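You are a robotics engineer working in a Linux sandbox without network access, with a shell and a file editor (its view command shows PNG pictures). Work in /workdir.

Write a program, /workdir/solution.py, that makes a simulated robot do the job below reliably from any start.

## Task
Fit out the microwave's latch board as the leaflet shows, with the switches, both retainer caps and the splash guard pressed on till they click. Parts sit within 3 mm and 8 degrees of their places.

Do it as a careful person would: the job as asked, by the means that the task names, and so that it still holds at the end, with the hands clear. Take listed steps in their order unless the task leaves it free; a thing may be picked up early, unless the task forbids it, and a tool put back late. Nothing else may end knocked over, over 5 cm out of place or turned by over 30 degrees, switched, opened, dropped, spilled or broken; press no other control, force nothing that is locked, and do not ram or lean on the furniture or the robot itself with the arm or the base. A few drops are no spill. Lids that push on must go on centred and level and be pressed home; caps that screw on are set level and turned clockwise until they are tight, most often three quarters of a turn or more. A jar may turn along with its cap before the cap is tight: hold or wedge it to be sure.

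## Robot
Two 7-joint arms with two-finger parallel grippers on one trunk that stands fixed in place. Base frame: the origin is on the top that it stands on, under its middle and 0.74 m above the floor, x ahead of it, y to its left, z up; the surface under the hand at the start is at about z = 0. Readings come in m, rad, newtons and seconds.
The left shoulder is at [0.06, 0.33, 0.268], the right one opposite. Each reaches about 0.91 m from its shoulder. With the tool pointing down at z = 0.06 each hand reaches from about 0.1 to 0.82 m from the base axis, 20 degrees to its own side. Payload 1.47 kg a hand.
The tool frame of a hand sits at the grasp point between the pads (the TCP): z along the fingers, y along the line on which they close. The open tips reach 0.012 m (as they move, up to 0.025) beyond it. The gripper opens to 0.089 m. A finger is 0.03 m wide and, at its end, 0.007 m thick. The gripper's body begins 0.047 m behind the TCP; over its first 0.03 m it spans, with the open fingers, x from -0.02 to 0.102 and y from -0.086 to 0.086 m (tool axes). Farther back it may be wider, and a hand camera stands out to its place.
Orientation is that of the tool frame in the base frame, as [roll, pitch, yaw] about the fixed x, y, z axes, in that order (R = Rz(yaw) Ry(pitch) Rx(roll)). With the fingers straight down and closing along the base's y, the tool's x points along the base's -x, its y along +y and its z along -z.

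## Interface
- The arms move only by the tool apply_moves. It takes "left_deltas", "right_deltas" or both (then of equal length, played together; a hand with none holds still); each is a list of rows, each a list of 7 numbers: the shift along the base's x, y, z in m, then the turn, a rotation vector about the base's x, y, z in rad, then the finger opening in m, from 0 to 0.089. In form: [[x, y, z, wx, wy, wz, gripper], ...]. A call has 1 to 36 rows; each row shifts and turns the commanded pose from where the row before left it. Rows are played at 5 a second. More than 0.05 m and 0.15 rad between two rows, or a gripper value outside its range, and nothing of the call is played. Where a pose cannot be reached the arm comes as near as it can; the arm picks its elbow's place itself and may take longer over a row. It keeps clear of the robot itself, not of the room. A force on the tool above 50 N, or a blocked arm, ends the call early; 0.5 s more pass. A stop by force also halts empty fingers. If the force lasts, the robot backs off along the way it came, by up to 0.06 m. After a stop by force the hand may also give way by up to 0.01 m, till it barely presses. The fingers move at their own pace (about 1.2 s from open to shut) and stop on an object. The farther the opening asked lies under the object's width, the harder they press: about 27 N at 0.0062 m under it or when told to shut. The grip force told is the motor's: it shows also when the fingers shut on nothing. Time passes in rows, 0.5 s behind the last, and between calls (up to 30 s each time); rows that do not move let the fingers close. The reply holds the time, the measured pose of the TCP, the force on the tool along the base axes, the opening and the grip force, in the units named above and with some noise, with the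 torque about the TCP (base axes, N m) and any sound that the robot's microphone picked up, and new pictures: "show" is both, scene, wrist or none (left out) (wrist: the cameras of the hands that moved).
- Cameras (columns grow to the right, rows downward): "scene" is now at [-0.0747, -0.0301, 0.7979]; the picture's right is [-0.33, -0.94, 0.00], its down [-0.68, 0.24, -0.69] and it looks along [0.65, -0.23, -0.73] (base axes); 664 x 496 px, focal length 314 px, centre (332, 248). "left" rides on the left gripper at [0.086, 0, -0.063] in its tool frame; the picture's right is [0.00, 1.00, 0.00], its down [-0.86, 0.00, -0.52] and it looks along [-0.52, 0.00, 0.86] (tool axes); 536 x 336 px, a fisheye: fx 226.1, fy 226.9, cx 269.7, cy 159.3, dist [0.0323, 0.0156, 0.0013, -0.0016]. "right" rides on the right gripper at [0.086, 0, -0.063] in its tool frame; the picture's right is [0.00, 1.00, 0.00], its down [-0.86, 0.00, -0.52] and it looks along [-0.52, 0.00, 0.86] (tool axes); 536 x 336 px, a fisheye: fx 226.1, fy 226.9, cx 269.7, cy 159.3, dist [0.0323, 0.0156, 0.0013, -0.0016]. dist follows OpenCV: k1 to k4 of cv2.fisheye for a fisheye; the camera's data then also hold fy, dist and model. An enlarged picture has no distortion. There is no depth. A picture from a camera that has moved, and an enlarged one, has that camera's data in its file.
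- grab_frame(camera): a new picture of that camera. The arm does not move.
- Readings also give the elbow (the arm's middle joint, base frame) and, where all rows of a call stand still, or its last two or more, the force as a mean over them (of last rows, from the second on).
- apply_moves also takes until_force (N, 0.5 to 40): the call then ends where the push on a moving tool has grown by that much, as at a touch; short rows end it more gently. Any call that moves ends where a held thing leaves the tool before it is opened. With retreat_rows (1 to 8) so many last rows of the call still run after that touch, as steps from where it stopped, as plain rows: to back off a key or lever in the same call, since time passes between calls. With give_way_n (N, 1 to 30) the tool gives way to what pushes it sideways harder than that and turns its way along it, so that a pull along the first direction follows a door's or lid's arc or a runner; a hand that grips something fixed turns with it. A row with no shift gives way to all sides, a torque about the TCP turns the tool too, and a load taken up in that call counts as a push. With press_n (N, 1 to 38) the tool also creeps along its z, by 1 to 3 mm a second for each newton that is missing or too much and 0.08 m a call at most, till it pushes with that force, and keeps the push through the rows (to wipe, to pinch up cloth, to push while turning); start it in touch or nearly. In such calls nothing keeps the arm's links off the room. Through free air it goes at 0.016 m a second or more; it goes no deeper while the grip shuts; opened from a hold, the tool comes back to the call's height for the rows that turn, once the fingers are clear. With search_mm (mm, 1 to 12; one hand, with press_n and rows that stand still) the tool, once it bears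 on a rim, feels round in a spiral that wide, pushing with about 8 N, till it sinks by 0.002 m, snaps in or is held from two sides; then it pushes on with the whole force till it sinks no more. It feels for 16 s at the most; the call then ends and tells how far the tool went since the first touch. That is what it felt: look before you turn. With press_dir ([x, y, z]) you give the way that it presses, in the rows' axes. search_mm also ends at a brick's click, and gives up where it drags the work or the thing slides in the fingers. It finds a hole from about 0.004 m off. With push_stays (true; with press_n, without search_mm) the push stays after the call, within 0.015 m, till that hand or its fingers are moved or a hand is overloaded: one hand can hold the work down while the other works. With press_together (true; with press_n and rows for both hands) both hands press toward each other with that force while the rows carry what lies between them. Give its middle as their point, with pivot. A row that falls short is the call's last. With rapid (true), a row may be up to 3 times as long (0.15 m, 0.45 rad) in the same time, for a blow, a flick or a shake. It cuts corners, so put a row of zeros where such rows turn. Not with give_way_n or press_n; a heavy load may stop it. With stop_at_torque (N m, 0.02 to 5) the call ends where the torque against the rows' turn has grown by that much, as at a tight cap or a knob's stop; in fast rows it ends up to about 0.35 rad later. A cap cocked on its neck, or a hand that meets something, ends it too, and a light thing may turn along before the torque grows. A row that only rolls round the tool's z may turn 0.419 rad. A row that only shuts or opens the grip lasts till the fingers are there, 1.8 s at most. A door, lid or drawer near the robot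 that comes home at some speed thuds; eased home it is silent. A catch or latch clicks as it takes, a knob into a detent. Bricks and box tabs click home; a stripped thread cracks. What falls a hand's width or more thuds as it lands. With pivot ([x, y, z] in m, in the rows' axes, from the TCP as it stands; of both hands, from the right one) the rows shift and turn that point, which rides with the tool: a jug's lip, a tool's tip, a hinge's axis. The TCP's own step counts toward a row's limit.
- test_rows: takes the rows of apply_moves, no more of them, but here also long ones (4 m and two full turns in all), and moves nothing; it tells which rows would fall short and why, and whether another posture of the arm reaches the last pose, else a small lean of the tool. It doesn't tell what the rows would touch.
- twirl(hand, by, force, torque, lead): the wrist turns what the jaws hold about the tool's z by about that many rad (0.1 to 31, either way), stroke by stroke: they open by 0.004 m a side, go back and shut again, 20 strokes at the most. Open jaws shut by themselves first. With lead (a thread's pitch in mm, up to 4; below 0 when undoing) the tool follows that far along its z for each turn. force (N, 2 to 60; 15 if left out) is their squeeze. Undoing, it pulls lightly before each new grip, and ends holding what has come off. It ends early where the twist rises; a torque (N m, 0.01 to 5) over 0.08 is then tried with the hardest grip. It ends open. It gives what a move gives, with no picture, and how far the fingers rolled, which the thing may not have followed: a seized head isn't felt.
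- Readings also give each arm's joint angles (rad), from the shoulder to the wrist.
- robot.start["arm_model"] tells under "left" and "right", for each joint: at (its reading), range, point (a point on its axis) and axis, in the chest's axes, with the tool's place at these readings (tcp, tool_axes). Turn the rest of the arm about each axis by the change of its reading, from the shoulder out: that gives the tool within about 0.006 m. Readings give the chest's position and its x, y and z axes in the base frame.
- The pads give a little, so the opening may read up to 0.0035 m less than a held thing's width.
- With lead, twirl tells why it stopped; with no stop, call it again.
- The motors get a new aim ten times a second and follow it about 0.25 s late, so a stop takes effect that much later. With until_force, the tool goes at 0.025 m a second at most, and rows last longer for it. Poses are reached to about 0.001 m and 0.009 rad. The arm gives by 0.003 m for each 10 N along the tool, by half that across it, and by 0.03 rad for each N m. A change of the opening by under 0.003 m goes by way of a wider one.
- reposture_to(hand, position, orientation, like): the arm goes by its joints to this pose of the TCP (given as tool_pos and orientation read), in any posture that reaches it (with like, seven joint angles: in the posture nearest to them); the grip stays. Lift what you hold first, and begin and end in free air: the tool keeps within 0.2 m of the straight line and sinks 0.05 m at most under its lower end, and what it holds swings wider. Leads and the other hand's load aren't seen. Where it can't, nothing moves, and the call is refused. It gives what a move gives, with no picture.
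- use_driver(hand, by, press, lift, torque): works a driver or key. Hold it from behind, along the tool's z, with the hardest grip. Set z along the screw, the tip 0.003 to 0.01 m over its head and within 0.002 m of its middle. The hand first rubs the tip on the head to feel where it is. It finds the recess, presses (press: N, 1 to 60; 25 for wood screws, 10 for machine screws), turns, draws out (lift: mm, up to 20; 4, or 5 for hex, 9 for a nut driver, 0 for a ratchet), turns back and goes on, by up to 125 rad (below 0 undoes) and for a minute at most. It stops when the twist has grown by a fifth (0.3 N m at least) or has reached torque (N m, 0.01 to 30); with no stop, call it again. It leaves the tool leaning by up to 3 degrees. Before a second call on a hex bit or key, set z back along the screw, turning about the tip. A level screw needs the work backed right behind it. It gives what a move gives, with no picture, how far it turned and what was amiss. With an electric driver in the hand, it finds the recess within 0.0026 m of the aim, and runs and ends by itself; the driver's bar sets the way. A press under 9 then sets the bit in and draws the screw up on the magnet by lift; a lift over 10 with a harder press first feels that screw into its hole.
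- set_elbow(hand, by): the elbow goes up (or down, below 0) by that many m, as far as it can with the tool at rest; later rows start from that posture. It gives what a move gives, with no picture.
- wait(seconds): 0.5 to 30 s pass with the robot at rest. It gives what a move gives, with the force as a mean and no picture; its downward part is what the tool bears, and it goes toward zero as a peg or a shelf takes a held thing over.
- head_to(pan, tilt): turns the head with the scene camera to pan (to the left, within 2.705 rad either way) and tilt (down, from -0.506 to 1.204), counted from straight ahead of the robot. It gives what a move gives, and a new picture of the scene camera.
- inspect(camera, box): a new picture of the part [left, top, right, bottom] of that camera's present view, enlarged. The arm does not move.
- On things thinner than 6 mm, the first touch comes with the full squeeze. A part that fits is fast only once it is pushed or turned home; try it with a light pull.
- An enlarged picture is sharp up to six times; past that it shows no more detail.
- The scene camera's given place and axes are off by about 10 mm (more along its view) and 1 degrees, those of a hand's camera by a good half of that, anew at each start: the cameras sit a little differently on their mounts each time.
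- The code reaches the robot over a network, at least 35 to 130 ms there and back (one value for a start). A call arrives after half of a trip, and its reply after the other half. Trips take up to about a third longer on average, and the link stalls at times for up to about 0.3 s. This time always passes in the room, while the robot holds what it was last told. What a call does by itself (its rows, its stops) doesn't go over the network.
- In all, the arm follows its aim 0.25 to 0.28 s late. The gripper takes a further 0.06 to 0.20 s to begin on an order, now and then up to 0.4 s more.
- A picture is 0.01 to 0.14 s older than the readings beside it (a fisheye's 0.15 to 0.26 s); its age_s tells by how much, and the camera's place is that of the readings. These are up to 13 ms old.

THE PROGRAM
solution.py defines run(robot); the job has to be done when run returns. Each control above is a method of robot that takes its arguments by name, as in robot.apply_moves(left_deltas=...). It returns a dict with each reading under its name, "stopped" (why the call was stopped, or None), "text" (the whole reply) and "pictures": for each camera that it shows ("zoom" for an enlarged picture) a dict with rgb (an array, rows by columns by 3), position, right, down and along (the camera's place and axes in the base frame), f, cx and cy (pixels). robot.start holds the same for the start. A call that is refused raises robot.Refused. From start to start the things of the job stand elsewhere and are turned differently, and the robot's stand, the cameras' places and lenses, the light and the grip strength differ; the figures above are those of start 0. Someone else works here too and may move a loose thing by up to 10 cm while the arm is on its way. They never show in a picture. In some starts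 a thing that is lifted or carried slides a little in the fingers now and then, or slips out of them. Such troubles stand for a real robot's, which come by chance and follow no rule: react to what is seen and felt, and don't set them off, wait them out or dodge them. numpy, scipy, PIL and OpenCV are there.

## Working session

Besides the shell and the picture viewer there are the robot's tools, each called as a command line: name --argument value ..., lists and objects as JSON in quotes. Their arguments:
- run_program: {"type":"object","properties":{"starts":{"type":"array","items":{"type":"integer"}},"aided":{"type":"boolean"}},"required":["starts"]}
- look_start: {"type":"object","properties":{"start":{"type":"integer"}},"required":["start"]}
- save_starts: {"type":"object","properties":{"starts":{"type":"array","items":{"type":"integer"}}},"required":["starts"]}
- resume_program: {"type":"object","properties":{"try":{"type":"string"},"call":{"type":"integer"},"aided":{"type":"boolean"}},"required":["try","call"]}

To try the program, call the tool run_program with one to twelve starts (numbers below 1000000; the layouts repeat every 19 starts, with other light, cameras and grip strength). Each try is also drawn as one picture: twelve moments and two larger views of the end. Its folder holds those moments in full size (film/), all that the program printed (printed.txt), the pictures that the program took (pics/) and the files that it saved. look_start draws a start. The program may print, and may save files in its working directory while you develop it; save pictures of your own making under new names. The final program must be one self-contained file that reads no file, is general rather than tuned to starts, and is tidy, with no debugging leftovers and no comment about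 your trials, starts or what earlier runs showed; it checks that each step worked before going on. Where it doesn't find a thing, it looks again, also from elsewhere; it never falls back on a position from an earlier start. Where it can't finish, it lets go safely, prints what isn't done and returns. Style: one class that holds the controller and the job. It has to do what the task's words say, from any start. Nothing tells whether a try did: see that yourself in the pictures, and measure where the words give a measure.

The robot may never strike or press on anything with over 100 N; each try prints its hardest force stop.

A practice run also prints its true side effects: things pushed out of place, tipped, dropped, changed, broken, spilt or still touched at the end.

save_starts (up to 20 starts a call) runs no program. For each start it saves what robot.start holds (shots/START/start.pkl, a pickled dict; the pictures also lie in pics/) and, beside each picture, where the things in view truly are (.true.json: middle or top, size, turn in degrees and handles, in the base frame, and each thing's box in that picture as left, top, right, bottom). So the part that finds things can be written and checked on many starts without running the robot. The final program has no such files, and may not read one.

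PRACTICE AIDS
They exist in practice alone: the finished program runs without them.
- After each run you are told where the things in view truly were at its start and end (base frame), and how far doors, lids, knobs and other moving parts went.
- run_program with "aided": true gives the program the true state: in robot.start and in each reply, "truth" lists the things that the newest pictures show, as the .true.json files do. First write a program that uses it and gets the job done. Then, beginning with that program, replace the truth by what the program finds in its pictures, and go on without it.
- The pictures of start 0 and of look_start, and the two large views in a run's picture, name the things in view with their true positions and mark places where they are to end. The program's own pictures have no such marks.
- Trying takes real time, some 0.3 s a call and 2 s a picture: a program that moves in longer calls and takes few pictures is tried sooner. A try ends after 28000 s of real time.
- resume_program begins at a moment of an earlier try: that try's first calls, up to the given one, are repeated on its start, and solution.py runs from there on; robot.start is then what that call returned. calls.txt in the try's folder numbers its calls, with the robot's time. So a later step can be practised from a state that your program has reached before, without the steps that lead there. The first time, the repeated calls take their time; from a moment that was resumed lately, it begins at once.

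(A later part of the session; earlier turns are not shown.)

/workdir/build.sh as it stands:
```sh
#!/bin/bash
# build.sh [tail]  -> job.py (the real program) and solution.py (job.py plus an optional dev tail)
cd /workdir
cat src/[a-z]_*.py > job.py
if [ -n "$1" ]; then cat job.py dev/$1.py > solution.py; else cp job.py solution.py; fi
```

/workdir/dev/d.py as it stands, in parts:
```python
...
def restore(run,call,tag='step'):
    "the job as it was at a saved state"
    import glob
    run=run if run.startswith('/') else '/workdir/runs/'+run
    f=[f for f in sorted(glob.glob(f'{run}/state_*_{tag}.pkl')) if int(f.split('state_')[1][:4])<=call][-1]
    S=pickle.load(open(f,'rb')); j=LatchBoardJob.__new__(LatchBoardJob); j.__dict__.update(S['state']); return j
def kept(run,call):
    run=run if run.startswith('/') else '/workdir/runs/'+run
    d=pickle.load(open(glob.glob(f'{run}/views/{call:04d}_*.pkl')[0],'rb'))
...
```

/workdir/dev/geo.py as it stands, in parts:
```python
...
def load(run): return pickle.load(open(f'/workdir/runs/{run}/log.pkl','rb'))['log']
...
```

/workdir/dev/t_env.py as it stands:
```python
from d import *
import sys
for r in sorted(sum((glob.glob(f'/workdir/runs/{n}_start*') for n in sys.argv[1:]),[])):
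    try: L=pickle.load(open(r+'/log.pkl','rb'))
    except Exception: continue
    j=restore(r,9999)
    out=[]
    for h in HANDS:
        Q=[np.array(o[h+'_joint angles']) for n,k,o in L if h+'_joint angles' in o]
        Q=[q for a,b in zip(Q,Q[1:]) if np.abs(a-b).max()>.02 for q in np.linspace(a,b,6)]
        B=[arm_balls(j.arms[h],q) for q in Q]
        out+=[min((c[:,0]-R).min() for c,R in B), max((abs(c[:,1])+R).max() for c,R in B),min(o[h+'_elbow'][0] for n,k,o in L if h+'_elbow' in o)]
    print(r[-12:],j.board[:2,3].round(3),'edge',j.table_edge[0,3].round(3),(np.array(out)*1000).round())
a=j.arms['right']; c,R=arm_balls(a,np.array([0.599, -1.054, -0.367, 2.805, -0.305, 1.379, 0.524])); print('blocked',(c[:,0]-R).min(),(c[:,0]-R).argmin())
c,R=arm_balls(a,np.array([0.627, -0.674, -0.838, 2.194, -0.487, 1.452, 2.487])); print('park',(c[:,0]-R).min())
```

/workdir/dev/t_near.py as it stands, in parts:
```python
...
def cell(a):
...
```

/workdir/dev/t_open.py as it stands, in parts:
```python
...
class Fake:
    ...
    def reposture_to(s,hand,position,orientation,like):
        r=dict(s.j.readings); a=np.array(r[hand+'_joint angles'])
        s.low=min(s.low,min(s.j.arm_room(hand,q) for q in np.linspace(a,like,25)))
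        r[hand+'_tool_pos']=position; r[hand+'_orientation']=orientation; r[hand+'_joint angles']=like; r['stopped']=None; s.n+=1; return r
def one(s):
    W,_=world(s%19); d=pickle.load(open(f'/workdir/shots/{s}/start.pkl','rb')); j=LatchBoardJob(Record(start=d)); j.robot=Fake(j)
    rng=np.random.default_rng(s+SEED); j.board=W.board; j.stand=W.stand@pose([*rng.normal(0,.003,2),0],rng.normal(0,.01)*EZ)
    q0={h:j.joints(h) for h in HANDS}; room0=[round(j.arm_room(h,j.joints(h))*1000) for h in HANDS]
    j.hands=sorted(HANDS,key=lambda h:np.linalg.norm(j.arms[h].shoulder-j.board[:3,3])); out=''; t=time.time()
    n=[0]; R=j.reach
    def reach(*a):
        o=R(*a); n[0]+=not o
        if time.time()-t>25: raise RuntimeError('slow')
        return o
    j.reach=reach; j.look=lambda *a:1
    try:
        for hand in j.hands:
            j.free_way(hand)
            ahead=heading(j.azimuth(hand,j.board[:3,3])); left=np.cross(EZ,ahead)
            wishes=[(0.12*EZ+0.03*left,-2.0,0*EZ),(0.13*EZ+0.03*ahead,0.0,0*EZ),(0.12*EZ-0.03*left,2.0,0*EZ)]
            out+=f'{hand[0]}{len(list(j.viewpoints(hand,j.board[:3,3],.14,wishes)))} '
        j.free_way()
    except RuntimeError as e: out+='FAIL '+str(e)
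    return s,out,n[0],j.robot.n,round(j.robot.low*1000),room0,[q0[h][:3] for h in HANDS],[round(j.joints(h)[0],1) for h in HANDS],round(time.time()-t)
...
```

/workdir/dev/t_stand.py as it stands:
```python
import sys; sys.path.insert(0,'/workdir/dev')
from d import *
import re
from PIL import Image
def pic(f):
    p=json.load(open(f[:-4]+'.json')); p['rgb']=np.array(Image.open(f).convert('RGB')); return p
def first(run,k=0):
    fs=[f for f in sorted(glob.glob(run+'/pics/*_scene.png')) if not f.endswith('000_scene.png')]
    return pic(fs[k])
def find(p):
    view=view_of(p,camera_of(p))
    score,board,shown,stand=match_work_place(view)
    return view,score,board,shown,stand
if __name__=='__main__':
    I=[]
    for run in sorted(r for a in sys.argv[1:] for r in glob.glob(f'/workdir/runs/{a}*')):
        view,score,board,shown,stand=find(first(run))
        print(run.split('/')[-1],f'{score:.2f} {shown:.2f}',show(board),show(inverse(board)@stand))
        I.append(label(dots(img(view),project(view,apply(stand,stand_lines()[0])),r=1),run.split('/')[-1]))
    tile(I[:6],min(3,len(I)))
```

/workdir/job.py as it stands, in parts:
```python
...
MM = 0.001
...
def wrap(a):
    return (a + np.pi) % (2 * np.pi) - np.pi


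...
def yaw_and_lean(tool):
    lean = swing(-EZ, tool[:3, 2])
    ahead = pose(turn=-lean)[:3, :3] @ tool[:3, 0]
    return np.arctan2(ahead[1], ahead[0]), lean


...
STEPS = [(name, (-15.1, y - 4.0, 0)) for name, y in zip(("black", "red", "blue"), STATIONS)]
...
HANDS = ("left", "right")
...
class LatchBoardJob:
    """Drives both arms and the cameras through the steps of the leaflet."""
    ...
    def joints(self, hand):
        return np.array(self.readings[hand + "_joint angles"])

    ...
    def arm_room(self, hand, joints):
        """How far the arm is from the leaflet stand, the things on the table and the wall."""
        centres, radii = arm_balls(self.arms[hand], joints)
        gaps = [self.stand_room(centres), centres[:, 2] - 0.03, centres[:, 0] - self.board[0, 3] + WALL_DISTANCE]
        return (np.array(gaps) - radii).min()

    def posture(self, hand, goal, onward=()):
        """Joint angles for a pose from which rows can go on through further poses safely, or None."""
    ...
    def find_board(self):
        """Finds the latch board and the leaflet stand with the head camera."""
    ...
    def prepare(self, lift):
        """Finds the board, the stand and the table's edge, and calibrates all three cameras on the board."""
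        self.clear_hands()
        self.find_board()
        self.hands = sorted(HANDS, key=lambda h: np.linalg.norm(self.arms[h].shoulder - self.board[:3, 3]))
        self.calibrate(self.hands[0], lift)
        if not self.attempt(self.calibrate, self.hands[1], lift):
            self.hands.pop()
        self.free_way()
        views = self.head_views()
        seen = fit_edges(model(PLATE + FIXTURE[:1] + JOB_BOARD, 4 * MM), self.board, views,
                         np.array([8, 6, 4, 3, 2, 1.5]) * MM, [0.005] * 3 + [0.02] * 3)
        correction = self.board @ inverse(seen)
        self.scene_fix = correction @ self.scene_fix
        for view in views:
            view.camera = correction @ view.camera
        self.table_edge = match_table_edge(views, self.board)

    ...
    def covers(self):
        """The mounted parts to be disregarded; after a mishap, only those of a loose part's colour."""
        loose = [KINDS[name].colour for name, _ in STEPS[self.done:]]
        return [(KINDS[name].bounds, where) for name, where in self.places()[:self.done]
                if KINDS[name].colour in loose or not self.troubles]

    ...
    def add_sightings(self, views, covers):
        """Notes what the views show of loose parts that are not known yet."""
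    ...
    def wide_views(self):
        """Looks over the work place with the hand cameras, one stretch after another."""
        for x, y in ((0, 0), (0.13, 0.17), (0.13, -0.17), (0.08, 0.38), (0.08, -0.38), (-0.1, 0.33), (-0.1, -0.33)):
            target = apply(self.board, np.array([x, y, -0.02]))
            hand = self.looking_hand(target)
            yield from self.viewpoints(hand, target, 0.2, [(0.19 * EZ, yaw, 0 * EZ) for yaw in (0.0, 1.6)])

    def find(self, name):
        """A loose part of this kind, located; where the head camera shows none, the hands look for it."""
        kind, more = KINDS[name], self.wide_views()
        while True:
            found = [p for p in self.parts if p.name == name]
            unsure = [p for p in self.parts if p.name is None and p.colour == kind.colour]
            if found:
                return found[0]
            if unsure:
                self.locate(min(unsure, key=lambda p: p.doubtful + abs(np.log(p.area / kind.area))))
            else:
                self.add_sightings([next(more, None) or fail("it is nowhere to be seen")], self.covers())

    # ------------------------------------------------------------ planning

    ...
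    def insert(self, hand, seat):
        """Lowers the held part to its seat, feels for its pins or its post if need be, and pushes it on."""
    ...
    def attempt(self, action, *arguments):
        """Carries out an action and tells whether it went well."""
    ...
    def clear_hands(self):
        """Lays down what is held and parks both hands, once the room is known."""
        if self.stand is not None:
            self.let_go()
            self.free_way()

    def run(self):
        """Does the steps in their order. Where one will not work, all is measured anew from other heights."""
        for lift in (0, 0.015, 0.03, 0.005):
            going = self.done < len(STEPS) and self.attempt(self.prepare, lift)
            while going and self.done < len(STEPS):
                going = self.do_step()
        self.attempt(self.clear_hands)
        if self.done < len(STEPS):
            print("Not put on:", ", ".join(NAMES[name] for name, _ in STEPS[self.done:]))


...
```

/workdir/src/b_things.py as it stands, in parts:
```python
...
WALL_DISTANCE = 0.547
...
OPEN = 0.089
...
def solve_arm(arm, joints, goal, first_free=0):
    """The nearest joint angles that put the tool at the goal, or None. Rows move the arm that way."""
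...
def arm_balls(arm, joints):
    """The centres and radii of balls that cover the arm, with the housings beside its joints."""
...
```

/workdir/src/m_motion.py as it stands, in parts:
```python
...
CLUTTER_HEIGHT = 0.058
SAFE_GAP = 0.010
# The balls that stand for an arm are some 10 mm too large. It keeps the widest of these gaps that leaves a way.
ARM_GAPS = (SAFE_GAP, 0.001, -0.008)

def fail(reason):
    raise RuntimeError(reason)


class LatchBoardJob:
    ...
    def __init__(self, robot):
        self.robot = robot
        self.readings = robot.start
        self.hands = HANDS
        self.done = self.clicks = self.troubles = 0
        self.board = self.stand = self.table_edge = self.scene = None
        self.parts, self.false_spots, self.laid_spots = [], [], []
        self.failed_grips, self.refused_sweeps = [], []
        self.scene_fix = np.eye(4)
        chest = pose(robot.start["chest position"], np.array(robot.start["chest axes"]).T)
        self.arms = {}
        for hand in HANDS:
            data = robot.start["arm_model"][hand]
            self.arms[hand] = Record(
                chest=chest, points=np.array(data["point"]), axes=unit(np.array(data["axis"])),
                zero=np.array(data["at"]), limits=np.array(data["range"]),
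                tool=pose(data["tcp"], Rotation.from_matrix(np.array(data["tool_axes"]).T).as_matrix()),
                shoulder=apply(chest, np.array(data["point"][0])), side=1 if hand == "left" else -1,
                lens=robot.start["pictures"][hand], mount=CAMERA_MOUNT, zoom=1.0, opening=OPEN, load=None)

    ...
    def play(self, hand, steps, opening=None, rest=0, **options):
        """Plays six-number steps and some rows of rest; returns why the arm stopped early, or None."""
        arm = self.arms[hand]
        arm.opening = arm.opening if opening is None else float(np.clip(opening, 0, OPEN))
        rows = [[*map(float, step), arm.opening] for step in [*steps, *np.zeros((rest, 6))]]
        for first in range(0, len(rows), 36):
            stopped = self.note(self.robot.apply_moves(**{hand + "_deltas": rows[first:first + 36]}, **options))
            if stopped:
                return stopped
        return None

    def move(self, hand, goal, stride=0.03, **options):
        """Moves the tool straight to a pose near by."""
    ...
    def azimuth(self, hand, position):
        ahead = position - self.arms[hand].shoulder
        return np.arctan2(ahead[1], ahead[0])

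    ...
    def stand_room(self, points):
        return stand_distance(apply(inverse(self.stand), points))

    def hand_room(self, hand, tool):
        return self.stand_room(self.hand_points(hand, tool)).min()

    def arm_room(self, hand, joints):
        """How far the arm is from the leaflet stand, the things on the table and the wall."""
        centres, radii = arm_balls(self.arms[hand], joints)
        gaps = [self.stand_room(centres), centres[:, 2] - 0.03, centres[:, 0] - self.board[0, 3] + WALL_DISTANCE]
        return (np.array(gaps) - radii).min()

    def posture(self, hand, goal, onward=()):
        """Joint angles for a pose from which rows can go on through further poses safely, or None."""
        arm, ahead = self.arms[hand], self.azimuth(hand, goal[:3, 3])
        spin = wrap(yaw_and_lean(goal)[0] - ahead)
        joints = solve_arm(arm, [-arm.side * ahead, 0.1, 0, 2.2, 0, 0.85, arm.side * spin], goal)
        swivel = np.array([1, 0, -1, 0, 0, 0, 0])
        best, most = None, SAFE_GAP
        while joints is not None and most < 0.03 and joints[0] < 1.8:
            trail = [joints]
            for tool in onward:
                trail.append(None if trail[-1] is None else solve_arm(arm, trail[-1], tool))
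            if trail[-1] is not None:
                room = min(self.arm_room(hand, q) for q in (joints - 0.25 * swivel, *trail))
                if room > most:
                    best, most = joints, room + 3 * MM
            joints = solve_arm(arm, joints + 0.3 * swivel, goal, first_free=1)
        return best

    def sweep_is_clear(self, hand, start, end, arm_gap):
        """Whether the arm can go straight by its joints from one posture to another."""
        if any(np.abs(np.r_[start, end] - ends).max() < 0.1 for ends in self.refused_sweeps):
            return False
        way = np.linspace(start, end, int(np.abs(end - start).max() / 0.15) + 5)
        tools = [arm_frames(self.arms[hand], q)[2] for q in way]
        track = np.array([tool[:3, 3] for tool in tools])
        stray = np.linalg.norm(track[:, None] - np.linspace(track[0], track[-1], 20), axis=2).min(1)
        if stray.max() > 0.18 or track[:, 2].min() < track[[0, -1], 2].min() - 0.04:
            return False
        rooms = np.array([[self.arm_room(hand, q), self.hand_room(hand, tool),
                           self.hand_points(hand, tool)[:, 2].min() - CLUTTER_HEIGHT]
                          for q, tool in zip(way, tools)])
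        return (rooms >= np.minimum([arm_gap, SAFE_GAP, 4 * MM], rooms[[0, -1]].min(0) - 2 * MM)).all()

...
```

```bash
cd /workdir/dev && cat > t_near3.py <<'E'
from t_near import *
R=LatchBoardJob.reach
def reach(j,hand,goal,onward=()):
    t=time.time(); q=j.joints(hand); n=j.robot.n; o=R(j,hand,goal,onward); e=j.posture(hand,goal,onward)
    print(hand,o,j.robot.n-n,goal[:3,3],q,e,round(j.arm_room(hand,e)*1000),f'{time.time()-t:.0f}s',flush=True); return o
LatchBoardJob.reach=reach
print(cell((int(sys.argv[1]),float(sys.argv[2]),float(sys.argv[3]),float(sys.argv[4]))))
E
(timeout 70 python t_near3.py 4 .17 .46 .547) & (timeout 70 python t_near3.py 4 .17 .46 9 > /tmp/b.txt); wait; echo; cat /tmp/b.txt
```

```text
left True 1 [0.38 0.5  0.3 ] [ 0.76 -0.56 -0.65  2.33 -0.34  1.29 -2.86] [ 1.31 -1.38 -0.88  2.11 -1.    2.03 -1.13] 81 0s
right True 1 [ 0.38 -0.5   0.3 ] [ 1.85 -0.8  -1.4   1.82 -0.79  1.51 -2.57] [ 1.31 -1.38 -0.88  2.11 -1.    2.03 -1.13] 91 0s
left False 0 [0.16 0.59 0.11] [ 1.31 -1.38 -0.88  2.11 -1.    2.03 -1.13] [-1.21 -0.49  0.    2.87  0.    0.76 -1.64] 11 6s
left False 0 [0.07 0.54 0.11] [ 1.31 -1.38 -0.88  2.11 -1.    2.03 -1.13] [-1.52 -0.83  0.    3.06  0.    0.91  2.73] 15 6s
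left False 0 [0.07 0.54 0.11] [ 1.31 -1.38 -0.88  2.11 -1.    2.03 -1.13] [-1.52 -0.83  0.    3.06  0.    0.91 -0.65] 15 6s
left False 0 [0.16 0.59 0.11] [ 1.31 -1.38 -0.88  2.11 -1.    2.03 -1.13] [-1.21 -0.49  0.    2.87  0.    0.76 -0.74] 11 6s
left False 0 [0.16 0.59 0.11] [ 1.31 -1.38 -0.88  2.11 -1.    2.03 -1.13] [-1.21 -0.49  0.    2.87  0.    0.76  0.06] 11 6s
left False 0 [0.07 0.54 0.11] [ 1.31 -1.38 -0.88  2.11 -1.    2.03 -1.13] [-1.52 -0.83  0.    3.06  0.    0.91 -1.05] 15 6s
left False 0 [0.07 0.54 0.11] [ 1.31 -1.38 -0.88  2.11 -1.    2.03 -1.13] [-1.52 -0.83  0.    3.06  0.    0.91 -0.25] 15 10s
left False 0 [0.16 0.59 0.11] [ 1.31 -1.38 -0.88  2.11 -1.    2.03 -1.13] [-1.21 -0.49  0.    2.87  0.    0.76  1.76] 11 9s
left False 0 [0.07 0.54 0.11] [ 1.31 -1.38 -0.88  2.11 -1.    2.03 -1.13] [-1.52 -0.83  0.    3.06  0.    0.91  1.45] 15 7s

left True 1 [0.38 0.5  0.3 ] [ 0.76 -0.56 -0.65  2.33 -0.34  1.29 -2.86] [ 1.01 -1.03 -0.95  2.15 -0.78  1.71 -1.35] 63 0s
right True 1 [ 0.38 -0.5   0.3 ] [ 1.85 -0.8  -1.4   1.82 -0.79  1.51 -2.57] [ 0.71 -0.74 -0.88  2.19 -0.54  1.49 -1.58] 64 0s
left True 1 [0.25 0.47 0.11] [ 1.01 -1.03 -0.95  2.15 -0.78  1.71 -1.35] [ 0.58 -1.64 -1.16  2.87 -1.19  1.74 -0.9 ] 32 0s
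left True 1 [0.25 0.47 0.11] [ 0.58 -1.64 -1.16  2.87 -1.19  1.74 -0.9 ] [ 0.58 -1.64 -1.16  2.87 -1.19  1.74  1.2 ] 32 0s
left True 1 [0.25 0.47 0.11] [ 0.58 -1.64 -1.16  2.87 -1.19  1.74  1.2 ] [ 0.58 -1.64 -1.16  2.87 -1.19  1.74  2.9 ] 32 0s
3TT14 
```

```bash
cd /workdir/dev && cat > t_dev.py <<'E'
from d import *
D=[];E=[]
for r in sorted(sum((glob.glob(f'/workdir/runs/{n}_start*') for n in sys.argv[1:]),[])):
    L=pickle.load(open(r+'/log.pkl','rb')); j=restore(r,9999)
    back=lambda h,q:(lambda c,R:(c[:,0]-R).min())(*arm_balls(j.arms[h],np.array(q)))
    for n,k,o in L:
        if n=='reposture_to' and not o['stopped']:
            h=k['hand']; a,b=back(h,k['like']),back(h,o[h+'_joint angles'])
            D.append([a,b-a,o[h+'_joint angles'][0]-k['like'][0],j.board[0,3]])
D=np.array(D); print(len(D))
for lo,hi in((-.3,-.16),(-.16,-.135),(-.135,-.11),(-.11,0)):
    m=(D[:,0]>lo)&(D[:,0]<=hi); print(lo,hi,m.sum(),'dx mm',np.percentile(D[m,1],[0,1,10,50,90,99,100])*1000,'dq',np.percentile(D[m,2],[0,1,50,99,100]))
E
python t_dev.py 019 020 026
```

```text
4271
-0.3 -0.16 56 dx mm [-11.38 -10.72  -6.64  -2.02   0.89   4.63   4.87] dq [-0.07 -0.07 -0.04  0.02  0.02]
-0.16 -0.135 291 dx mm [-5.4  -3.27 -1.15  0.09  1.22  2.33  5.2 ] dq [-0.09 -0.09 -0.04  0.06  0.06]
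-0.135 -0.11 215 dx mm [-11.12  -9.3   -5.29   0.22   2.07   3.02   4.66] dq [-0.09 -0.09 -0.04  0.03  0.04]
-0.11 0 3708 dx mm [-14.67  -6.71  -2.18   0.19   4.4   11.11  24.75] dq [-0.38 -0.2  -0.    0.13  0.31]
```

```bash
cd /workdir && python - <<'E'
def sub(f,a,b):
    s=open(f).read(); assert s.count(a)==1,(f,a,s.count(a)); open(f,'w').write(s.replace(a,b))
m='src/m_motion.py'
sub(m,'''    def arm_room(self, hand, joints):
        """How far the arm is from the leaflet stand, the things on the table and the wall."""
        centres, radii = arm_balls(self.arms[hand], joints)
        gaps = [self.stand_room(centres), centres[:, 2] - 0.03, centres[:, 0] - self.board[0, 3] + WALL_DISTANCE]
        return (np.array(gaps) - radii).min()
''','''    def arm_rooms(self, hand, joints):
        """How far the arm is from the leaflet stand and the things on the table, and how far from the wall."""
        centres, radii = arm_balls(self.arms[hand], joints)
        ahead = np.minimum(self.stand_room(centres), centres[:, 2] - 0.03)
        behind = centres[:, 0] - (self.board[0, 3] - WALL_DISTANCE)
        return (ahead - radii).min(), (behind - radii).min()
''')
sub(m,'''            if trail[-1] is not None:
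                room = min(self.arm_room(hand, q) for q in (joints - 0.25 * swivel, *trail))
                if room > most:
                    best, most = joints, room + 3 * MM
''','''            if trail[-1] is not None and all(np.abs(joints - q)[:4].max() > 0.25 for q in arm.blocked):
                ahead, behind = np.transpose([self.arm_rooms(hand, q) for q in (joints - 0.25 * swivel, *trail)])
                if ahead.min() > most and behind[1:].min() > WALL_GAP:
                    best, most = joints, ahead.min() + 3 * MM
''')
sub(m,'''        arm, ahead = self.arms[hand], self.azimuth(hand, goal[:3, 3])
        spin = wrap(yaw_and_lean(goal)[0] - ahead)
        joints = solve_arm(arm, [-arm.side * ahead, 0.1,''','''        arm, azimuth = self.arms[hand], self.azimuth(hand, goal[:3, 3])
        spin = wrap(yaw_and_lean(goal)[0] - azimuth)
        joints = solve_arm(arm, [-arm.side * azimuth, 0.1,''')
sub(m,'''        rooms = np.array([[self.arm_room(hand, q), self.hand_room(hand, tool),''','''        rooms = np.array([[*self.arm_rooms(hand, q), self.hand_room(hand, tool),''')
sub(m,'''np.minimum([arm_gap, SAFE_GAP, 4 * MM], rooms''','''np.minimum([arm_gap, WALL_GAP, SAFE_GAP, 4 * MM], rooms''')
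sub(m,'''SAFE_GAP = 0.010
''','''SAFE_GAP = 0.010
WALL_GAP = 0.005
''')
sub(m,'''opening=OPEN, load=None)''','''opening=OPEN, load=None,
                blocked=[])''')
sub(m,'''        if stopped:
            fail(f"the {hand} arm was stopped on its way: {stopped}")
''','''        if stopped:
            if "blocked" in stopped:
                self.arms[hand].blocked.append(like)
            fail(f"the {hand} arm was stopped on its way: {stopped}")
''')
E
./build.sh && cd dev && sed -i 's/s\.j\.arm_room(hand,q)/min(s.j.arm_rooms(hand,q))/; s/j\.arm_room(h,j\.joints(h))/min(j.arm_rooms(h,j.joints(h)))/' t_open.py t_reach.py && sed -i 's/j\.arm_room(hand,e)/min(j.arm_rooms(hand,e))/' t_near3.py && python - <<'E'
s=open('d.py').read()
s=s.replace("j.__dict__.update(S['state']); return j","j.__dict__.update(S['state'])\n    for a in j.arms.values(): a.blocked=[]\n    return j")
open('d.py','w').write(s)
E
python t_replan.py 019 020 026 | awk -F'|' '{split($2,a," "); split($3,b," "); if (a[1]!=b[1] || a[4]!=b[4]) print}'; timeout 100 python t_near3.py 4 .17 .46 .547
```

```text
/020_start23 blue [0.28 0.44 0.01] tilt 0 | mount left lean 0 weak 0.10 0s | turn left lean 10 weak 0.17 4s
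/020_start37 cap [0.28 0.4  0.01] tilt 0 | mount left lean 0 weak 0.10 0s | turn left lean 10 weak 0.17 5s
026_start137 blue [0.28 0.44 0.01] tilt 0 | mount left lean 0 weak 0.10 0s | turn left lean 10 weak 0.17 2s
left True 1 [0.38 0.5  0.3 ] [ 0.76 -0.56 -0.65  2.33 -0.34  1.29 -2.86] [ 1.01 -1.03 -0.95  2.15 -0.78  1.71 -1.35] 62 0s
right True 1 [ 0.38 -0.5   0.3 ] [ 1.85 -0.8  -1.4   1.82 -0.79  1.51 -2.57] [ 0.71 -0.74 -0.88  2.19 -0.54  1.49 -1.58] 46 0s
left True 1 [0.27 0.38 0.11] [ 1.01 -1.03 -0.95  2.15 -0.78  1.71 -1.35] [ 0.98 -1.81 -1.14  2.92 -1.2   1.9  -0.46] 38 0s
left False 0 [0.07 0.54 0.11] [ 0.98 -1.81 -1.14  2.92 -1.2   1.9  -0.46] [-1.52 -0.83  0.    3.06  0.    0.91 -0.65] 15 8s
left True 1 [0.27 0.38 0.11] [ 0.98 -1.81 -1.14  2.92 -1.2   1.9  -0.46] [ 0.98 -1.81 -1.14  2.92 -1.2   1.9   1.64] 38 0s
left False 0 [0.16 0.59 0.11] [ 0.98 -1.81 -1.14  2.92 -1.2   1.9   1.64] [-1.21 -0.49  0.    2.87  0.    0.76  1.76] 11 7s
left False 0 [0.07 0.54 0.11] [ 0.98 -1.81 -1.14  2.92 -1.2   1.9   1.64] [-1.52 -0.83  0.    3.06  0.    0.91  1.45] 15 8s
left False 0 [0.16 0.59 0.11] [ 0.98 -1.81 -1.14  2.92 -1.2   1.9   1.64] [-1.21 -0.49  0.    2.87  0.    0.76  2.16] 11 6s
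left False 0 [0.07 0.54 0.11] [ 0.98 -1.81 -1.14  2.92 -1.2   1.9   1.64] [-1.52 -0.83  0.    3.06  0.    0.91  1.05] 15 5s
left False 0 [0.16 0.59 0.11] [ 0.98 -1.81 -1.14  2.92 -1.2   1.9   1.64] [-1.21 -0.49  0.    2.87  0.    0.76  0.96] 11 7s
2TT54 
```

```bash
cd /workdir && python - <<'E'
def sub(f,a,b):
    s=open(f).read(); assert s.count(a)==1,(f,a,s.count(a)); open(f,'w').write(s.replace(a,b))
import glob
def anysub(a,b):
    F=[f for f in glob.glob('src/*.py') if a in open(f).read()]; assert len(F)==1,(a,F); sub(F[0],a,b)
anysub('''        self.clear_hands()
        self.find_board()
''','''        self.clear_hands()
        if self.table_edge is None:
            self.find_board()
''')
anysub('''            else:
                self.add_sightings([next(more, None) or fail("it is nowhere to be seen")], self.covers())
''','''            elif view := next(more, None):
                self.add_sightings([view], self.covers())
            else:
                self.troubles += 3
                fail("it is nowhere to be seen")
''')
anysub('''        """Does the steps in their order. Where one will not work, all is measured anew from other heights."""
        for lift in (0, 0.015, 0.03, 0.005):
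            going = self.done < len(STEPS) and self.attempt(self.prepare, lift)
            while going and self.done < len(STEPS):
                going = self.do_step()
''','''        """Does the steps in their order. Where one will not work, the board is measured anew from other heights."""
        for lift in (0, 0.015, 0.03, 0.005):
            if self.done < len(STEPS):
                self.attempt(self.prepare, lift)
            going = self.table_edge is not None
            while going and self.done < len(STEPS):
                going = self.do_step()
''')
E
cat > dev/again.py <<'E'


def run(robot):
    import sys; sys.path.insert(0,'/workdir/dev')
    import tracer
    def go(j):
        step=j.do_step; seen=[]
        def do_step():
            if j.done==7 and not seen:
                seen.append(1); print('WIDE',len(list(j.wide_views()))); return False
            return step()
        j.do_step=do_step; j.run()
    tracer.run(robot, globals(), go=go)
E
./build.sh again && awk 'length>118' job.py; python dev/unused.py; cd dev; timeout 560 python t_open.py 100:138
```

```text
meth __init__
func run
undefined []
112 17 r3 l3  0 9 1 [112, 1] [array([0.46, 0.21, 0.3 ]), array([-0.54, -0.34,  0.12])] [np.float64(-0.5), np.float64(0.1)] 0
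116 2 r3 l3  0 9 3 [113, 3] [array([0.45, 0.2 , 0.3 ]), array([-0.63, -0.26,  0.24])] [np.float64(-0.5), np.float64(0.1)] 1
118 4 l3 r3  0 9 13 [46, 30] [array([ 0.79, -0.73, -0.68]), array([-0.81,  0.92,  1.33])] [np.float64(1.0), np.float64(0.7)] 1
125 11 r3 l3  0 11 4 [93, 4] [array([0.77, 0.1 , 0.1 ]), array([-0.48, -0.22,  0.05])] [np.float64(-0.5), np.float64(0.1)] 1
137 4 l3 r3  0 10 10 [83, 64] [array([ 1.39, -0.81, -0.73]), array([-1.31,  0.67,  1.59])] [np.float64(1.0), np.float64(0.7)] 3
38 starts, failed 0
```

run_program --starts '[327,341,334,323,311]'

```text
start 327: the program ran to its end; ended at 734 s after 466 calls; force stops 0; side effects: none; picture: runs/031_start327/film.png
truly, at the start (base frame, m): yellow switch lever middle [0.33, -0.028, 0.017], turned 90.0 degrees; green switch lever middle [0.515, 0.418, 0.005], turned -147.0 degrees; black door switch middle [0.408, -0.015, 0.017], turned 34.0 degrees; red door switch middle [0.557, 0.247, 0.005], turned -64.0 degrees; blue door switch middle [0.28, 0.44, 0.005], turned -137.0 degrees; black retainer cap middle [0.247, 0.291, 0.006], turned 75.0 degrees; black retainer cap middle [0.551, 0.047, 0.006], turned -124.0 degrees; splash guard middle [0.465, 0.14, 0.026], turned 90.0 degrees; latch board middle [0.352, 0.14, 0.03], turned 90.0 degrees; latch job board middle [0.4, 0.14, 0.006], turned 90.0 degrees; latch leaflet middle [0.159, 0.02, 0.133], turned 90.0 degrees
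truly, at the end (base frame, m): yellow switch lever middle [0.361, 0.088, 0.035], turned 90.0 degrees; green switch lever middle [0.361, 0.173, 0.035], turned 90.0 degrees; black door switch middle [0.338, 0.075, 0.035], turned 90.0 degrees; red door switch middle [0.338, 0.141, 0.035], turned 90.0 degrees; blue door switch middle [0.338, 0.207, 0.035], turned 90.0 degrees; black retainer cap middle [0.366, 0.173, 0.046], turned 104.0 degrees; black retainer cap middle [0.366, 0.1, 0.046], turned 62.0 degrees; splash guard middle [0.334, 0.14, 0.044], turned 90.0 degrees
[466  935s] mounted 8 end; pictures 116 robot time 858 t 734.3

start 341: the program ran to its end; ended at 907 s after 556 calls; force stops 0; side effects: none; picture: runs/031_start341/film.png
truly, at the start (base frame, m): yellow switch lever middle [0.535, -0.105, 0.005], turned -143.0 degrees; green switch lever middle [0.528, 0.379, 0.005], turned 154.0 degrees; black door switch middle [0.492, 0.128, 0.017], turned 119.0 degrees; red door switch middle [0.333, -0.104, 0.005], turned 132.0 degrees; blue door switch middle [0.539, 0.267, 0.005], turned -31.0 degrees; black retainer cap middle [0.536, 0.024, 0.006], turned 112.0 degrees; black retainer cap middle [0.278, 0.398, 0.006], turned -49.0 degrees; splash guard middle [0.433, 0.211, 0.026], turned -91.0 degrees; latch board middle [0.352, 0.14, 0.03], turned 90.0 degrees; latch job board middle [0.4, 0.14, 0.006], turned 90.0 degrees; latch leaflet middle [0.169, 0.036, 0.133], turned 88.0 degrees
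truly, at the end (base frame, m): yellow switch lever middle [0.362, 0.089, 0.035], turned 90.0 degrees; green switch lever middle [0.361, 0.173, 0.035], turned 89.0 degrees; black door switch middle [0.338, 0.074, 0.035], turned 90.0 degrees; red door switch middle [0.338, 0.14, 0.035], turned 91.0 degrees; blue door switch middle [0.338, 0.206, 0.035], turned 90.0 degrees; black retainer cap middle [0.366, 0.1, 0.046], turned -127.0 degrees; black retainer cap middle [0.366, 0.173, 0.046], turned 58.0 degrees; splash guard middle [0.334, 0.14, 0.044], turned 89.0 degrees
[556 1202s] mounted 8 end; pictures 144 robot time 1101 t 907.2

start 334: the program ran to its end; ended at 626 s after 387 calls; force stops 0; side effects: none; picture: runs/031_start334/film.png
truly, at the start (base frame, m): yellow switch lever middle [0.607, -0.234, 0.005], turned -68.0 degrees; green switch lever middle [0.501, -0.075, 0.017], turned -65.0 degrees; black door switch middle [0.465, -0.483, 0.017], turned 176.0 degrees; red door switch middle [0.538, -0.402, 0.017], turned -152.0 degrees; blue door switch middle [0.374, -0.068, 0.017], turned -108.0 degrees; black retainer cap middle [0.486, 0.012, 0.006], turned -118.0 degrees; black retainer cap middle [0.315, -0.069, 0.006], turned 139.0 degrees; splash guard middle [0.515, -0.26, 0.026], turned 90.0 degrees; latch leaflet middle [0.22, -0.361, 0.133], turned 89.0 degrees; latch board middle [0.402, -0.26, 0.03], turned 90.0 degrees; latch job board middle [0.45, -0.26, 0.006], turned 90.0 degrees
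truly, at the end (base frame, m): yellow switch lever middle [0.411, -0.312, 0.035], turned 90.0 degrees; green switch lever middle [0.412, -0.227, 0.035], turned 90.0 degrees; black door switch middle [0.387, -0.325, 0.035], turned 90.0 degrees; red door switch middle [0.388, -0.259, 0.035], turned 90.0 degrees; blue door switch middle [0.388, -0.193, 0.035], turned 90.0 degrees; black retainer cap middle [0.415, -0.3, 0.046], turned 24.0 degrees; black retainer cap middle [0.416, -0.227, 0.046], turned -85.0 degrees; splash guard middle [0.384, -0.26, 0.044], turned 90.0 degrees; latch leaflet middle [0.22, -0.361, 0.133], turned 89.0 degrees; blue work t-shirt middle [0.339, 0.671, 0.016]; latch board middle [0.402, -0.26, 0.03], turned 90.0 degrees; latch job board middle [0.45, -0.26, 0.006], turned 90.0 degrees
[387  790s] mounted 8 end; pictures 102 robot time 722 t 626.3

start 323: the program ran to its end; ended at 1014 s after 606 calls; force stops 0; side effects: none; picture: runs/031_start323/film.png
truly, at the start (base frame, m): yellow switch lever middle [0.513, -0.346, 0.013], turned 127.0 degrees; green switch lever middle [0.533, 0.094, 0.017], turned -178.0 degrees; black door switch middle [0.604, -0.098, 0.005], turned 47.0 degrees; red door switch middle [0.458, -0.271, 0.017], turned -44.0 degrees; blue door switch middle [0.417, 0.18, 0.005], turned -8.0 degrees; black retainer cap middle [0.605, 0.034, 0.006], turned 104.0 degrees; black retainer cap middle [0.455, 0.048, 0.018], turned 106.0 degrees; splash guard middle [0.496, -0.09, 0.026], turned -84.0 degrees; latch leaflet middle [0.224, -0.234, 0.133], turned 89.0 degrees; latch board middle [0.402, -0.11, 0.03], turned 90.0 degrees; latch job board middle [0.45, -0.11, 0.006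], turned 90.0 degrees
truly, at the end (base frame, m): yellow switch lever middle [0.411, -0.162, 0.035], turned 90.0 degrees; green switch lever middle [0.412, -0.078, 0.035], turned 91.0 degrees; black door switch middle [0.388, -0.176, 0.035], turned 90.0 degrees; red door switch middle [0.388, -0.11, 0.035], turned 91.0 degrees; blue door switch middle [0.388, -0.044, 0.035], turned 90.0 degrees; black retainer cap middle [0.416, -0.077, 0.046], turned 123.0 degrees; black retainer cap middle [0.416, -0.15, 0.046], turned -94.0 degrees; splash guard middle [0.384, -0.11, 0.044], turned 90.0 degrees; latch leaflet middle [0.224, -0.234, 0.133], turned 89.0 degrees; blue work t-shirt middle [0.339, 0.821, 0.016]
[606 1308s] mounted 8 end; pictures 155 robot time 1198 t 1013.8

start 311: the program ran to its end; ended at 969 s after 557 calls; force stops 0; side effects: none; picture: runs/031_start311/film.png
truly, at the start (base frame, m): yellow switch lever middle [0.571, 0.1, 0.005], turned -57.0 degrees; green switch lever middle [0.507, 0.299, 0.011], turned -103.0 degrees; black door switch middle [0.363, -0.257, 0.005], turned 148.0 degrees; red door switch middle [0.462, 0.038, 0.017], turned -122.0 degrees; blue door switch middle [0.368, 0.332, 0.005], turned -12.0 degrees; black retainer cap middle [0.56, 0.152, 0.006], turned -99.0 degrees; black retainer cap middle [0.541, 0.198, 0.006], turned -55.0 degrees; splash guard middle [0.53, -0.187, 0.014], turned -98.0 degrees; latch board middle [0.352, 0.04, 0.03], turned 90.0 degrees; latch leaflet middle [0.168, 0.004, 0.133], turned 91.0 degrees; latch job board middle [0.4, 0.04, 0.006], turned 90.0 degrees
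truly, at the end (base frame, m): yellow switch lever middle [0.362, -0.012, 0.035], turned 90.0 degrees; green switch lever middle [0.362, 0.073, 0.035], turned 90.0 degrees; black door switch middle [0.338, -0.026, 0.035], turned 90.0 degrees; red door switch middle [0.338, 0.04, 0.035], turned 90.0 degrees; blue door switch middle [0.338, 0.106, 0.035], turned 90.0 degrees; black retainer cap middle [0.366, 0.0, 0.046], turned 139.0 degrees; black retainer cap middle [0.366, 0.073, 0.046], turned -61.0 degrees; splash guard middle [0.335, 0.04, 0.044], turned 90.0 degrees
[557 1219s] mounted 8 end; pictures 140 robot time 1127 t 968.8
```

```bash
cd /workdir && for r in runs/031_*; do echo $r; grep -h "mount [0-9]\|WIDE\|Trouble\|left the tool;\|PRESS\|REFUSED\|blocked\|Traceback\|thud" $r/trace.txt | cut -c1-150; done; cd dev; python t_env.py 031
```

```text
runs/031_start311
[ 17   38s] mount 5 [ 1.6 -3.   1.7 -0.3  0.1  0.1] zoom 1.0002 miss 0.22 board [351.9  39.9  30.   -0.   -0.   -0.1]
[ 27   64s] mount 3 [ 3.9  0.6 -1.4  0.6 -0.2  0.4] zoom 1.0001 miss 0.23 board [352.   39.9  30.   -0.   -0.   -0.1]
      #51 repos l n=1 d=[0. 0. 0.] g=0.0  -> p=[ 359.9 -108.2  100.2] F=[ 0.8  0.8 -0.4] w=9.8/0.1  he held thing left the tool; the commanded pose is
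Trouble after 0 of 8 steps: the left arm was stopped on its way: stopped (left hand): the held thing left the tool; the commanded pose is now the meas
      #210 apply l n=6 d=[ 0.   0.  62.9] g=6.1  -> p=[503.1 304.4  95.3] F=[ 0.5 -0.2 -1.4] w=6.0/0.0   hand): the held thing left the tool; the comm
Trouble after 4 of 8 steps: the left hand could not be lifted: stopped in row 6 (left hand): the held thing left the tool; the commanded pose is now t
      #233 repos l n=1 d=[0. 0. 0.] g=0.0  -> p=[465.4 227.7 129.8] F=[ 0.  -0.1 -0.1] w=6.3/0.0  he held thing left the tool; the commanded pose is n
Trouble after 4 of 8 steps: the left arm was stopped on its way: stopped (left hand): the held thing left the tool; the commanded pose is now the meas
      #264 apply l n=5 d=[ 0.  0. 51.] g=6.1  -> p=[482.6 258.4  89.6] F=[ 0.  -0.2  0.8] w=6.0/0.0   hand): the held thing left the tool; the command
Trouble after 4 of 8 steps: the left hand could not be lifted: stopped in row 5 (left hand): the held thing left the tool; the commanded pose is now t
Trouble after 6 of 8 steps: the left arm has no safe way
Trouble after 6 of 8 steps: the left arm has no safe way
WIDE 14
Trouble after 7 of 8 steps: the left camera does not see the board
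runs/031_start323
[ 17   43s] mount 5 [-3.8 -5.1 -8.2 -0.1 -0.   0.3] zoom 1.0002 miss 0.27 board [ 401.8 -110.2   30.     0.     0.    -0.1]
[ 27   70s] mount 3 [-10.3   5.9   4.8   0.    0.2   0. ] zoom 1.0002 miss 0.27 board [ 401.8 -110.1   30.     0.     0.    -0.1]
WIDE 12
[560 1198s] mount 5 [-3.9 -5.6 -8.1 -0.2  0.   0.1] zoom 1.0001 miss 0.27 board [ 401.7 -110.1   30.1    0.    -0.    -0.1]
[570 1224s] mount 3 [-11.2   5.3   4.8  -0.1   0.4  -0. ] zoom 1.0002 miss 0.29 board [ 401.7 -110.1   30.1    0.    -0.    -0.1]
runs/031_start327
[ 17   43s] mount 5 [-1.1  2.3 -1.8  0.3  0.4  0.2] zoom 1.0001 miss 0.25 board [352. 140.  30.  -0.  -0.   0.]
[ 27   69s] mount 3 [ 3.  -3.4  4.6  0.   0.2 -0. ] zoom 1.0000 miss 0.25 board [352. 140.  30.  -0.  -0.   0.]
Trouble after 2 of 8 steps: it is not between the fingers
WIDE 14
Trouble after 7 of 8 steps: the left camera does not see the board
runs/031_start334
[ 19   47s] mount 5 [ 1.5 -0.6 -3.1  0.1  0.3  0. ] zoom 0.9996 miss 0.17 board [ 402.  -259.9   29.9    0.    -0.    -0.1]
[ 30   73s] mount 3 [ 3.1  0.5  5.2  0.5 -0.  -0. ] zoom 1.0002 miss 0.24 board [ 402.  -259.9   29.9    0.    -0.    -0.1]
WIDE 14
[329  659s] mount 5 [ 2.  -0.7 -3.   0.   0.2  0.1] zoom 1.0001 miss 0.20 board [ 401.8 -259.9   29.9   -0.     0.    -0.4]
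[340  688s] mount 3 [ 3.8  0.5  5.4  0.6 -0.2  0. ] zoom 1.0002 miss 0.30 board [ 401.7 -259.9   29.9   -0.     0.    -0.4]
runs/031_start341
[ 17   44s] mount 5 [ 0.  -0.3  1.9 -0.6  0.  -0. ] zoom 1.0002 miss 0.24 board [352.  139.8  30.1   0.   -0.   -0. ]
[ 27   69s] mount 3 [-5.5  3.6  4.  -0.2  0.  -0.4] zoom 1.0001 miss 0.25 board [351.9 139.9  30.1   0.   -0.   -0. ]
      #123 apply l n=23 d=[ -0.5  -0.2 -66.2] g=10.0 {'until_force': 2} -> p=[412.3 398.6  37.4] F=[ 1.   0.3 -0.3] w=10.1/0.2  t hand): the held thin
WIDE 14
[509 1088s] mount 4 [-0.6 -0.9  1.8 -0.8  0.2 -0.2] zoom 1.0002 miss 0.26 board [351.7 139.8  30.1   0.   -0.    0.2]
[519 1113s] mount 3 [-5.9  3.1  4.1 -0.3  0.2 -0.6] zoom 1.0001 miss 0.26 board [351.7 139.8  30.1   0.   -0.    0.2]
031_start311 [0.35 0.04] edge 0.605 [-188.  705.  -87. -197.  630. -110.]
031_start323 [ 0.4  -0.11] edge 0.655 [-101.  550.   -1. -131.  569.  -27.]
031_start327 [0.35 0.14] edge 0.605 [-206.  725. -116. -150.  607.  -44.]
031_start334 [ 0.4  -0.26] edge 0.655 [-103.  549.    1. -129.  688.  -26.]
031_start341 [0.35 0.14] edge 0.605 [-205.  706. -116. -101.  549.   -1.]
blocked -0.2105547735358405 6
park -0.14823726291702227
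```

```bash
cd /workdir && sed -n '/===== green/,/===== guard/p' runs/031_start311/trace.txt | cut -c1-190 | grep -v "^      #.*apply.*force on\|insert seat"; cd dev; cat > t_back.py <<'E'
from d import *
for r in sorted(glob.glob(f'/workdir/runs/{sys.argv[1]}_start*')):
    L=pickle.load(open(r+'/log.pkl','rb')); j=restore(r,9999); wall=j.board[0,3]-WALL_DISTANCE
    back=lambda h,q:(lambda c,R:(c[:,0]-R).min()-wall)(*arm_balls(j.arms[h],np.array(q)))*1000
    prev={}
    for i,(n,k,o) in enumerate(L):
        for h in HANDS:
            if h+'_joint angles' not in o: continue
            q=np.array(o[h+'_joint angles']); p=prev.get(h,q); prev[h]=q
            if np.abs(p-q).max()<.02: continue
            m=min(back(h,x) for x in np.linspace(p,q,9))
            if m<0: print(r[-8:],i+1,n[:5],h,f'sweep {m:.0f} end {back(h,q):.0f}','like',round(back(h,k['like'])) if 'like' in k else '',np.round(o[h+'_tool_pos'],3),q[:4],np.array(k.get('like',[]))[:4])
E
python t_back.py 031 | cut -c1-170 | head -30
```

```text
[191  422s] ===== green
[194  427s] survey grey[181,-227]/4647 green[163,266]/1196 black[193,161]/221 black[211,114]/219
[203  443s]   search green 3 [150.5 259.6 -23.7   9.6   2.4 167.1] merit 0.81 lead 0.35
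[203  443s] mplan green left w=14.1 open=24.1 pick [150.4 264.2   3.2] lean 10 put [14.  33.  27.2] lean 0 0.2s
      #210 apply l n=6 d=[ 0.   0.  62.9] g=6.1  -> p=[503.1 304.4  95.3] F=[ 0.5 -0.2 -1.4] w=6.0/0.0   hand): the held thing left the tool; the commanded pose i
Trouble after 4 of 8 steps: the left hand could not be lifted: stopped in row 6 (left hand): the held thing left the tool; the commanded pose is now the measured one
[215  468s] survey green[157,269]/1144 black[193,161]/222 black[211,114]/218
[225  488s]   search green 3 [149.3 266.4 -30.   -0.   -0.  162.2] merit 0.81 lead 0.34
[225  488s] mplan green left w=14.1 open=24.1 pick [149.3 266.4  -2.7] lean 0 put [14.  33.  27.2] lean 0 0.1s
      #233 repos l n=1 d=[0. 0. 0.] g=0.0  -> p=[465.4 227.7 129.8] F=[ 0.  -0.1 -0.1] w=6.3/0.0  he held thing left the tool; the commanded pose is now the
Trouble after 4 of 8 steps: the left arm was stopped on its way: stopped (left hand): the held thing left the tool; the commanded pose is now the measured one
[238  518s] survey green[144,228]/1203 black[193,161]/234 black[211,114]/217 black?[114,235]/105
[248  536s]   search green 3 [ 129.6  217.8  -18.    -0.     0.  -126.2] merit 0.85 lead 0.30
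[248  536s] mplan green NONE 0.0s
[257  552s]   search cap 3 [121.1 214.8 -25.9 -91.6   0.   -8.4] merit 0.20 lead 0.02
[257  552s] mplan green left w=14.1 open=24.1 pick [129.6 217.8   9.3] lean 0 put [14.  33.  27.2] lean 0 0.1s
      #264 apply l n=5 d=[ 0.  0. 51.] g=6.1  -> p=[482.6 258.4  89.6] F=[ 0.  -0.2  0.8] w=6.0/0.0   hand): the held thing left the tool; the commanded pose i
Trouble after 4 of 8 steps: the left hand could not be lifted: stopped in row 5 (left hand): the held thing left the tool; the commanded pose is now the measured one
[269  573s] survey grey[181,-227]/4637 green[144,228]/1207 black[212,114]/222 black[194,161]/221 black?[115,235]/137
[279  593s]   search green 3 [ 129.8  218.7  -18.    -0.     0.  -126.5] merit 0.82 lead 0.29
[279  593s] mplan green NONE 0.0s
[288  612s]   search cap 3 [ 122.7  226.5  -12.6 -111.4    0.  -131.4] merit 0.19 lead 0.03
[288  612s] mplan green left w=14.1 open=24.1 pick [129.8 218.7   9.3] lean 0 put [14.  33.  27.2] lean 0 0.1s
[298  638s]   load green w 13.3 held [ 1.1  0.  26.3] seen-held [-0.  -0.2  0.7 -0.2 -0.1 -0. ] support 0.73
[310  664s] in place green 2 [ 0.   0.5  0.8  0.  -0.3  0.3] support 0.75 clicks 0
[310  664s] ===== cap
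[313  669s] survey grey[181,-227]/4634 black[193,161]/222 black[211,114]/217
[322  687s]   search cap 3 [207.4 112.8 -30.   -0.   -0.  121.5] merit 0.77 lead 0.08
[322  687s] mplan cap left w=14.8 open=24.8 pick [207.4 112.8  -2.3] lean 0 put [ 14.  -40.   38.4] lean 0 0.2s
[332  717s]   load cap w 15.0 held [ 0.1  0.  28.2] seen-held [-0.  -0.3  0.4 -2.2 -0.   0. ] support 0.62
[344  742s] in place cap 2 [0.  0.  0.3 0.1 0.6 0. ] support 0.73 clicks 1
[344  742s] ===== cap
[347  746s] survey grey[181,-228]/4650 black[193,161]/220
[356  763s]   search cap 3 [ 188.9  158.7  -18.5 -180.     0.   -27.5] merit 0.78 lead 0.11
[356  763s] mplan cap NONE 0.0s
[356  765s] tplan cap left w=14.8 open=24.8 pick [181.6 170.   -1.8] lean 60 put [114.2  78.5  11.4] lean 8 1.7s
[373  808s] survey grey[181,-227]/4656 black[107,86]/220
[383  826s]   search cap 3 [108.1  82.  -10.6 -89.   -0.   58.2] merit 0.74 lead 0.12
[383  826s] mplan cap NONE 0.0s
[383  827s] tplan cap left w=14.8 open=24.8 pick [93.9 90.8 10.9] lean 59 put [111.3  79.3  11. ] lean 6 1.0s
Trouble after 6 of 8 steps: the left arm has no safe way
[387  843s] survey grey[181,-228]/4699 black[107,86]/224
[397  862s]   search cap 3 [108.1  81.9 -10.6 -89.5  -0.   58.4] merit 0.74 lead 0.12
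[397  862s] mplan cap NONE 0.0s
[397  863s] tplan cap left w=14.8 open=24.8 pick [93.7 90.8 10.7] lean 60 put [111.3  79.3  11. ] lean 6 0.7s
Trouble after 6 of 8 steps: the left arm has no safe way
[401  881s] survey grey[181,-228]/4638 black[107,86]/220
[411  902s]   search cap 3 [108.2  82.1 -10.6 -89.9  -0.   58.8] merit 0.73 lead 0.11
[411  902s] mplan cap NONE 0.0s
[411  903s] tplan cap right w=14.8 open=24.8 pick [92.9 91.4 10.1] lean 0 put [102.3  74.9  11.5] lean 60 1.0s
[428  951s] survey grey[181,-227]/4635 black[105,83]/222
[437  970s]   search cap 3 [102.6  82.7 -18.   -0.   -0.  164.1] merit 0.82 lead 0.09
[437  971s] mplan cap left w=14.8 open=24.8 pick [102.6  82.7   9.7] lean 0 put [14.  33.  38.4] lean 0 0.7s
[447  999s]   load cap w 15.0 held [-0.2  0.  26.6] seen-held [ 0.  -0.3  0.2 -2.5  0.1  0.2] support 0.60
[459 1026s] in place cap 2 [-0.2 -0.1  0.3  0.1  0.9  0. ] support 0.73 clicks 1
WIDE 14
Trouble after 7 of 8 steps: the left camera does not see the board
[523 1135s] ===== guard
start311 505 repos right sweep -2 end -2 like 6 [ 0.25 -0.29  0.2 ] [ 0.76 -1.18 -0.43  2.86] [ 0.81 -1.2  -0.47  2.86]
start311 508 repos right sweep -2 end 48 like 46 [ 0.38 -0.5   0.3 ] [ 0.65 -0.68 -0.85  2.19] [ 0.71 -0.74 -0.88  2.19]
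start327 402 repos left sweep -11 end -11 like 6 [0.28 0.49 0.2 ] [ 0.79 -1.49 -0.94  2.59] [ 0.87 -1.58 -0.93  2.58]
start327 405 repos left sweep -10 end -8 like 6 [0.28 0.49 0.2 ] [ 0.81 -1.51 -0.94  2.59] [ 0.87 -1.58 -0.93  2.58]
start327 408 repos left sweep -8 end 74 like 81 [0.27 0.15 0.24] [ 0.95 -0.72 -0.2   2.61] [ 1.01 -0.73 -0.24  2.61]
start341 371 repos left sweep -0 end -0 like 13 [0.28 0.4  0.16] [ 0.83 -1.46 -0.93  2.82] [ 0.9  -1.54 -0.94  2.81]
start341 372 repos left sweep -0 end 146 like 145 [0.43 0.21 0.11] [ 0.59 -0.07 -0.28  2.49] [ 0.61 -0.07 -0.3   2.49]
start341 481 repos left sweep -10 end -10 like 6 [0.28 0.49 0.2 ] [ 0.79 -1.49 -0.94  2.59] [ 0.87 -1.58 -0.93  2.58]
start341 484 repos left sweep -9 end -5 like 6 [0.28 0.49 0.2 ] [ 0.81 -1.51 -0.94  2.58] [ 0.87 -1.58 -0.93  2.58]
start341 487 repos left sweep -7 end 40 like 45 [0.27 0.15 0.24] [ 0.67 -0.71  0.04  2.61] [ 0.71 -0.71 -0.    2.61]
```

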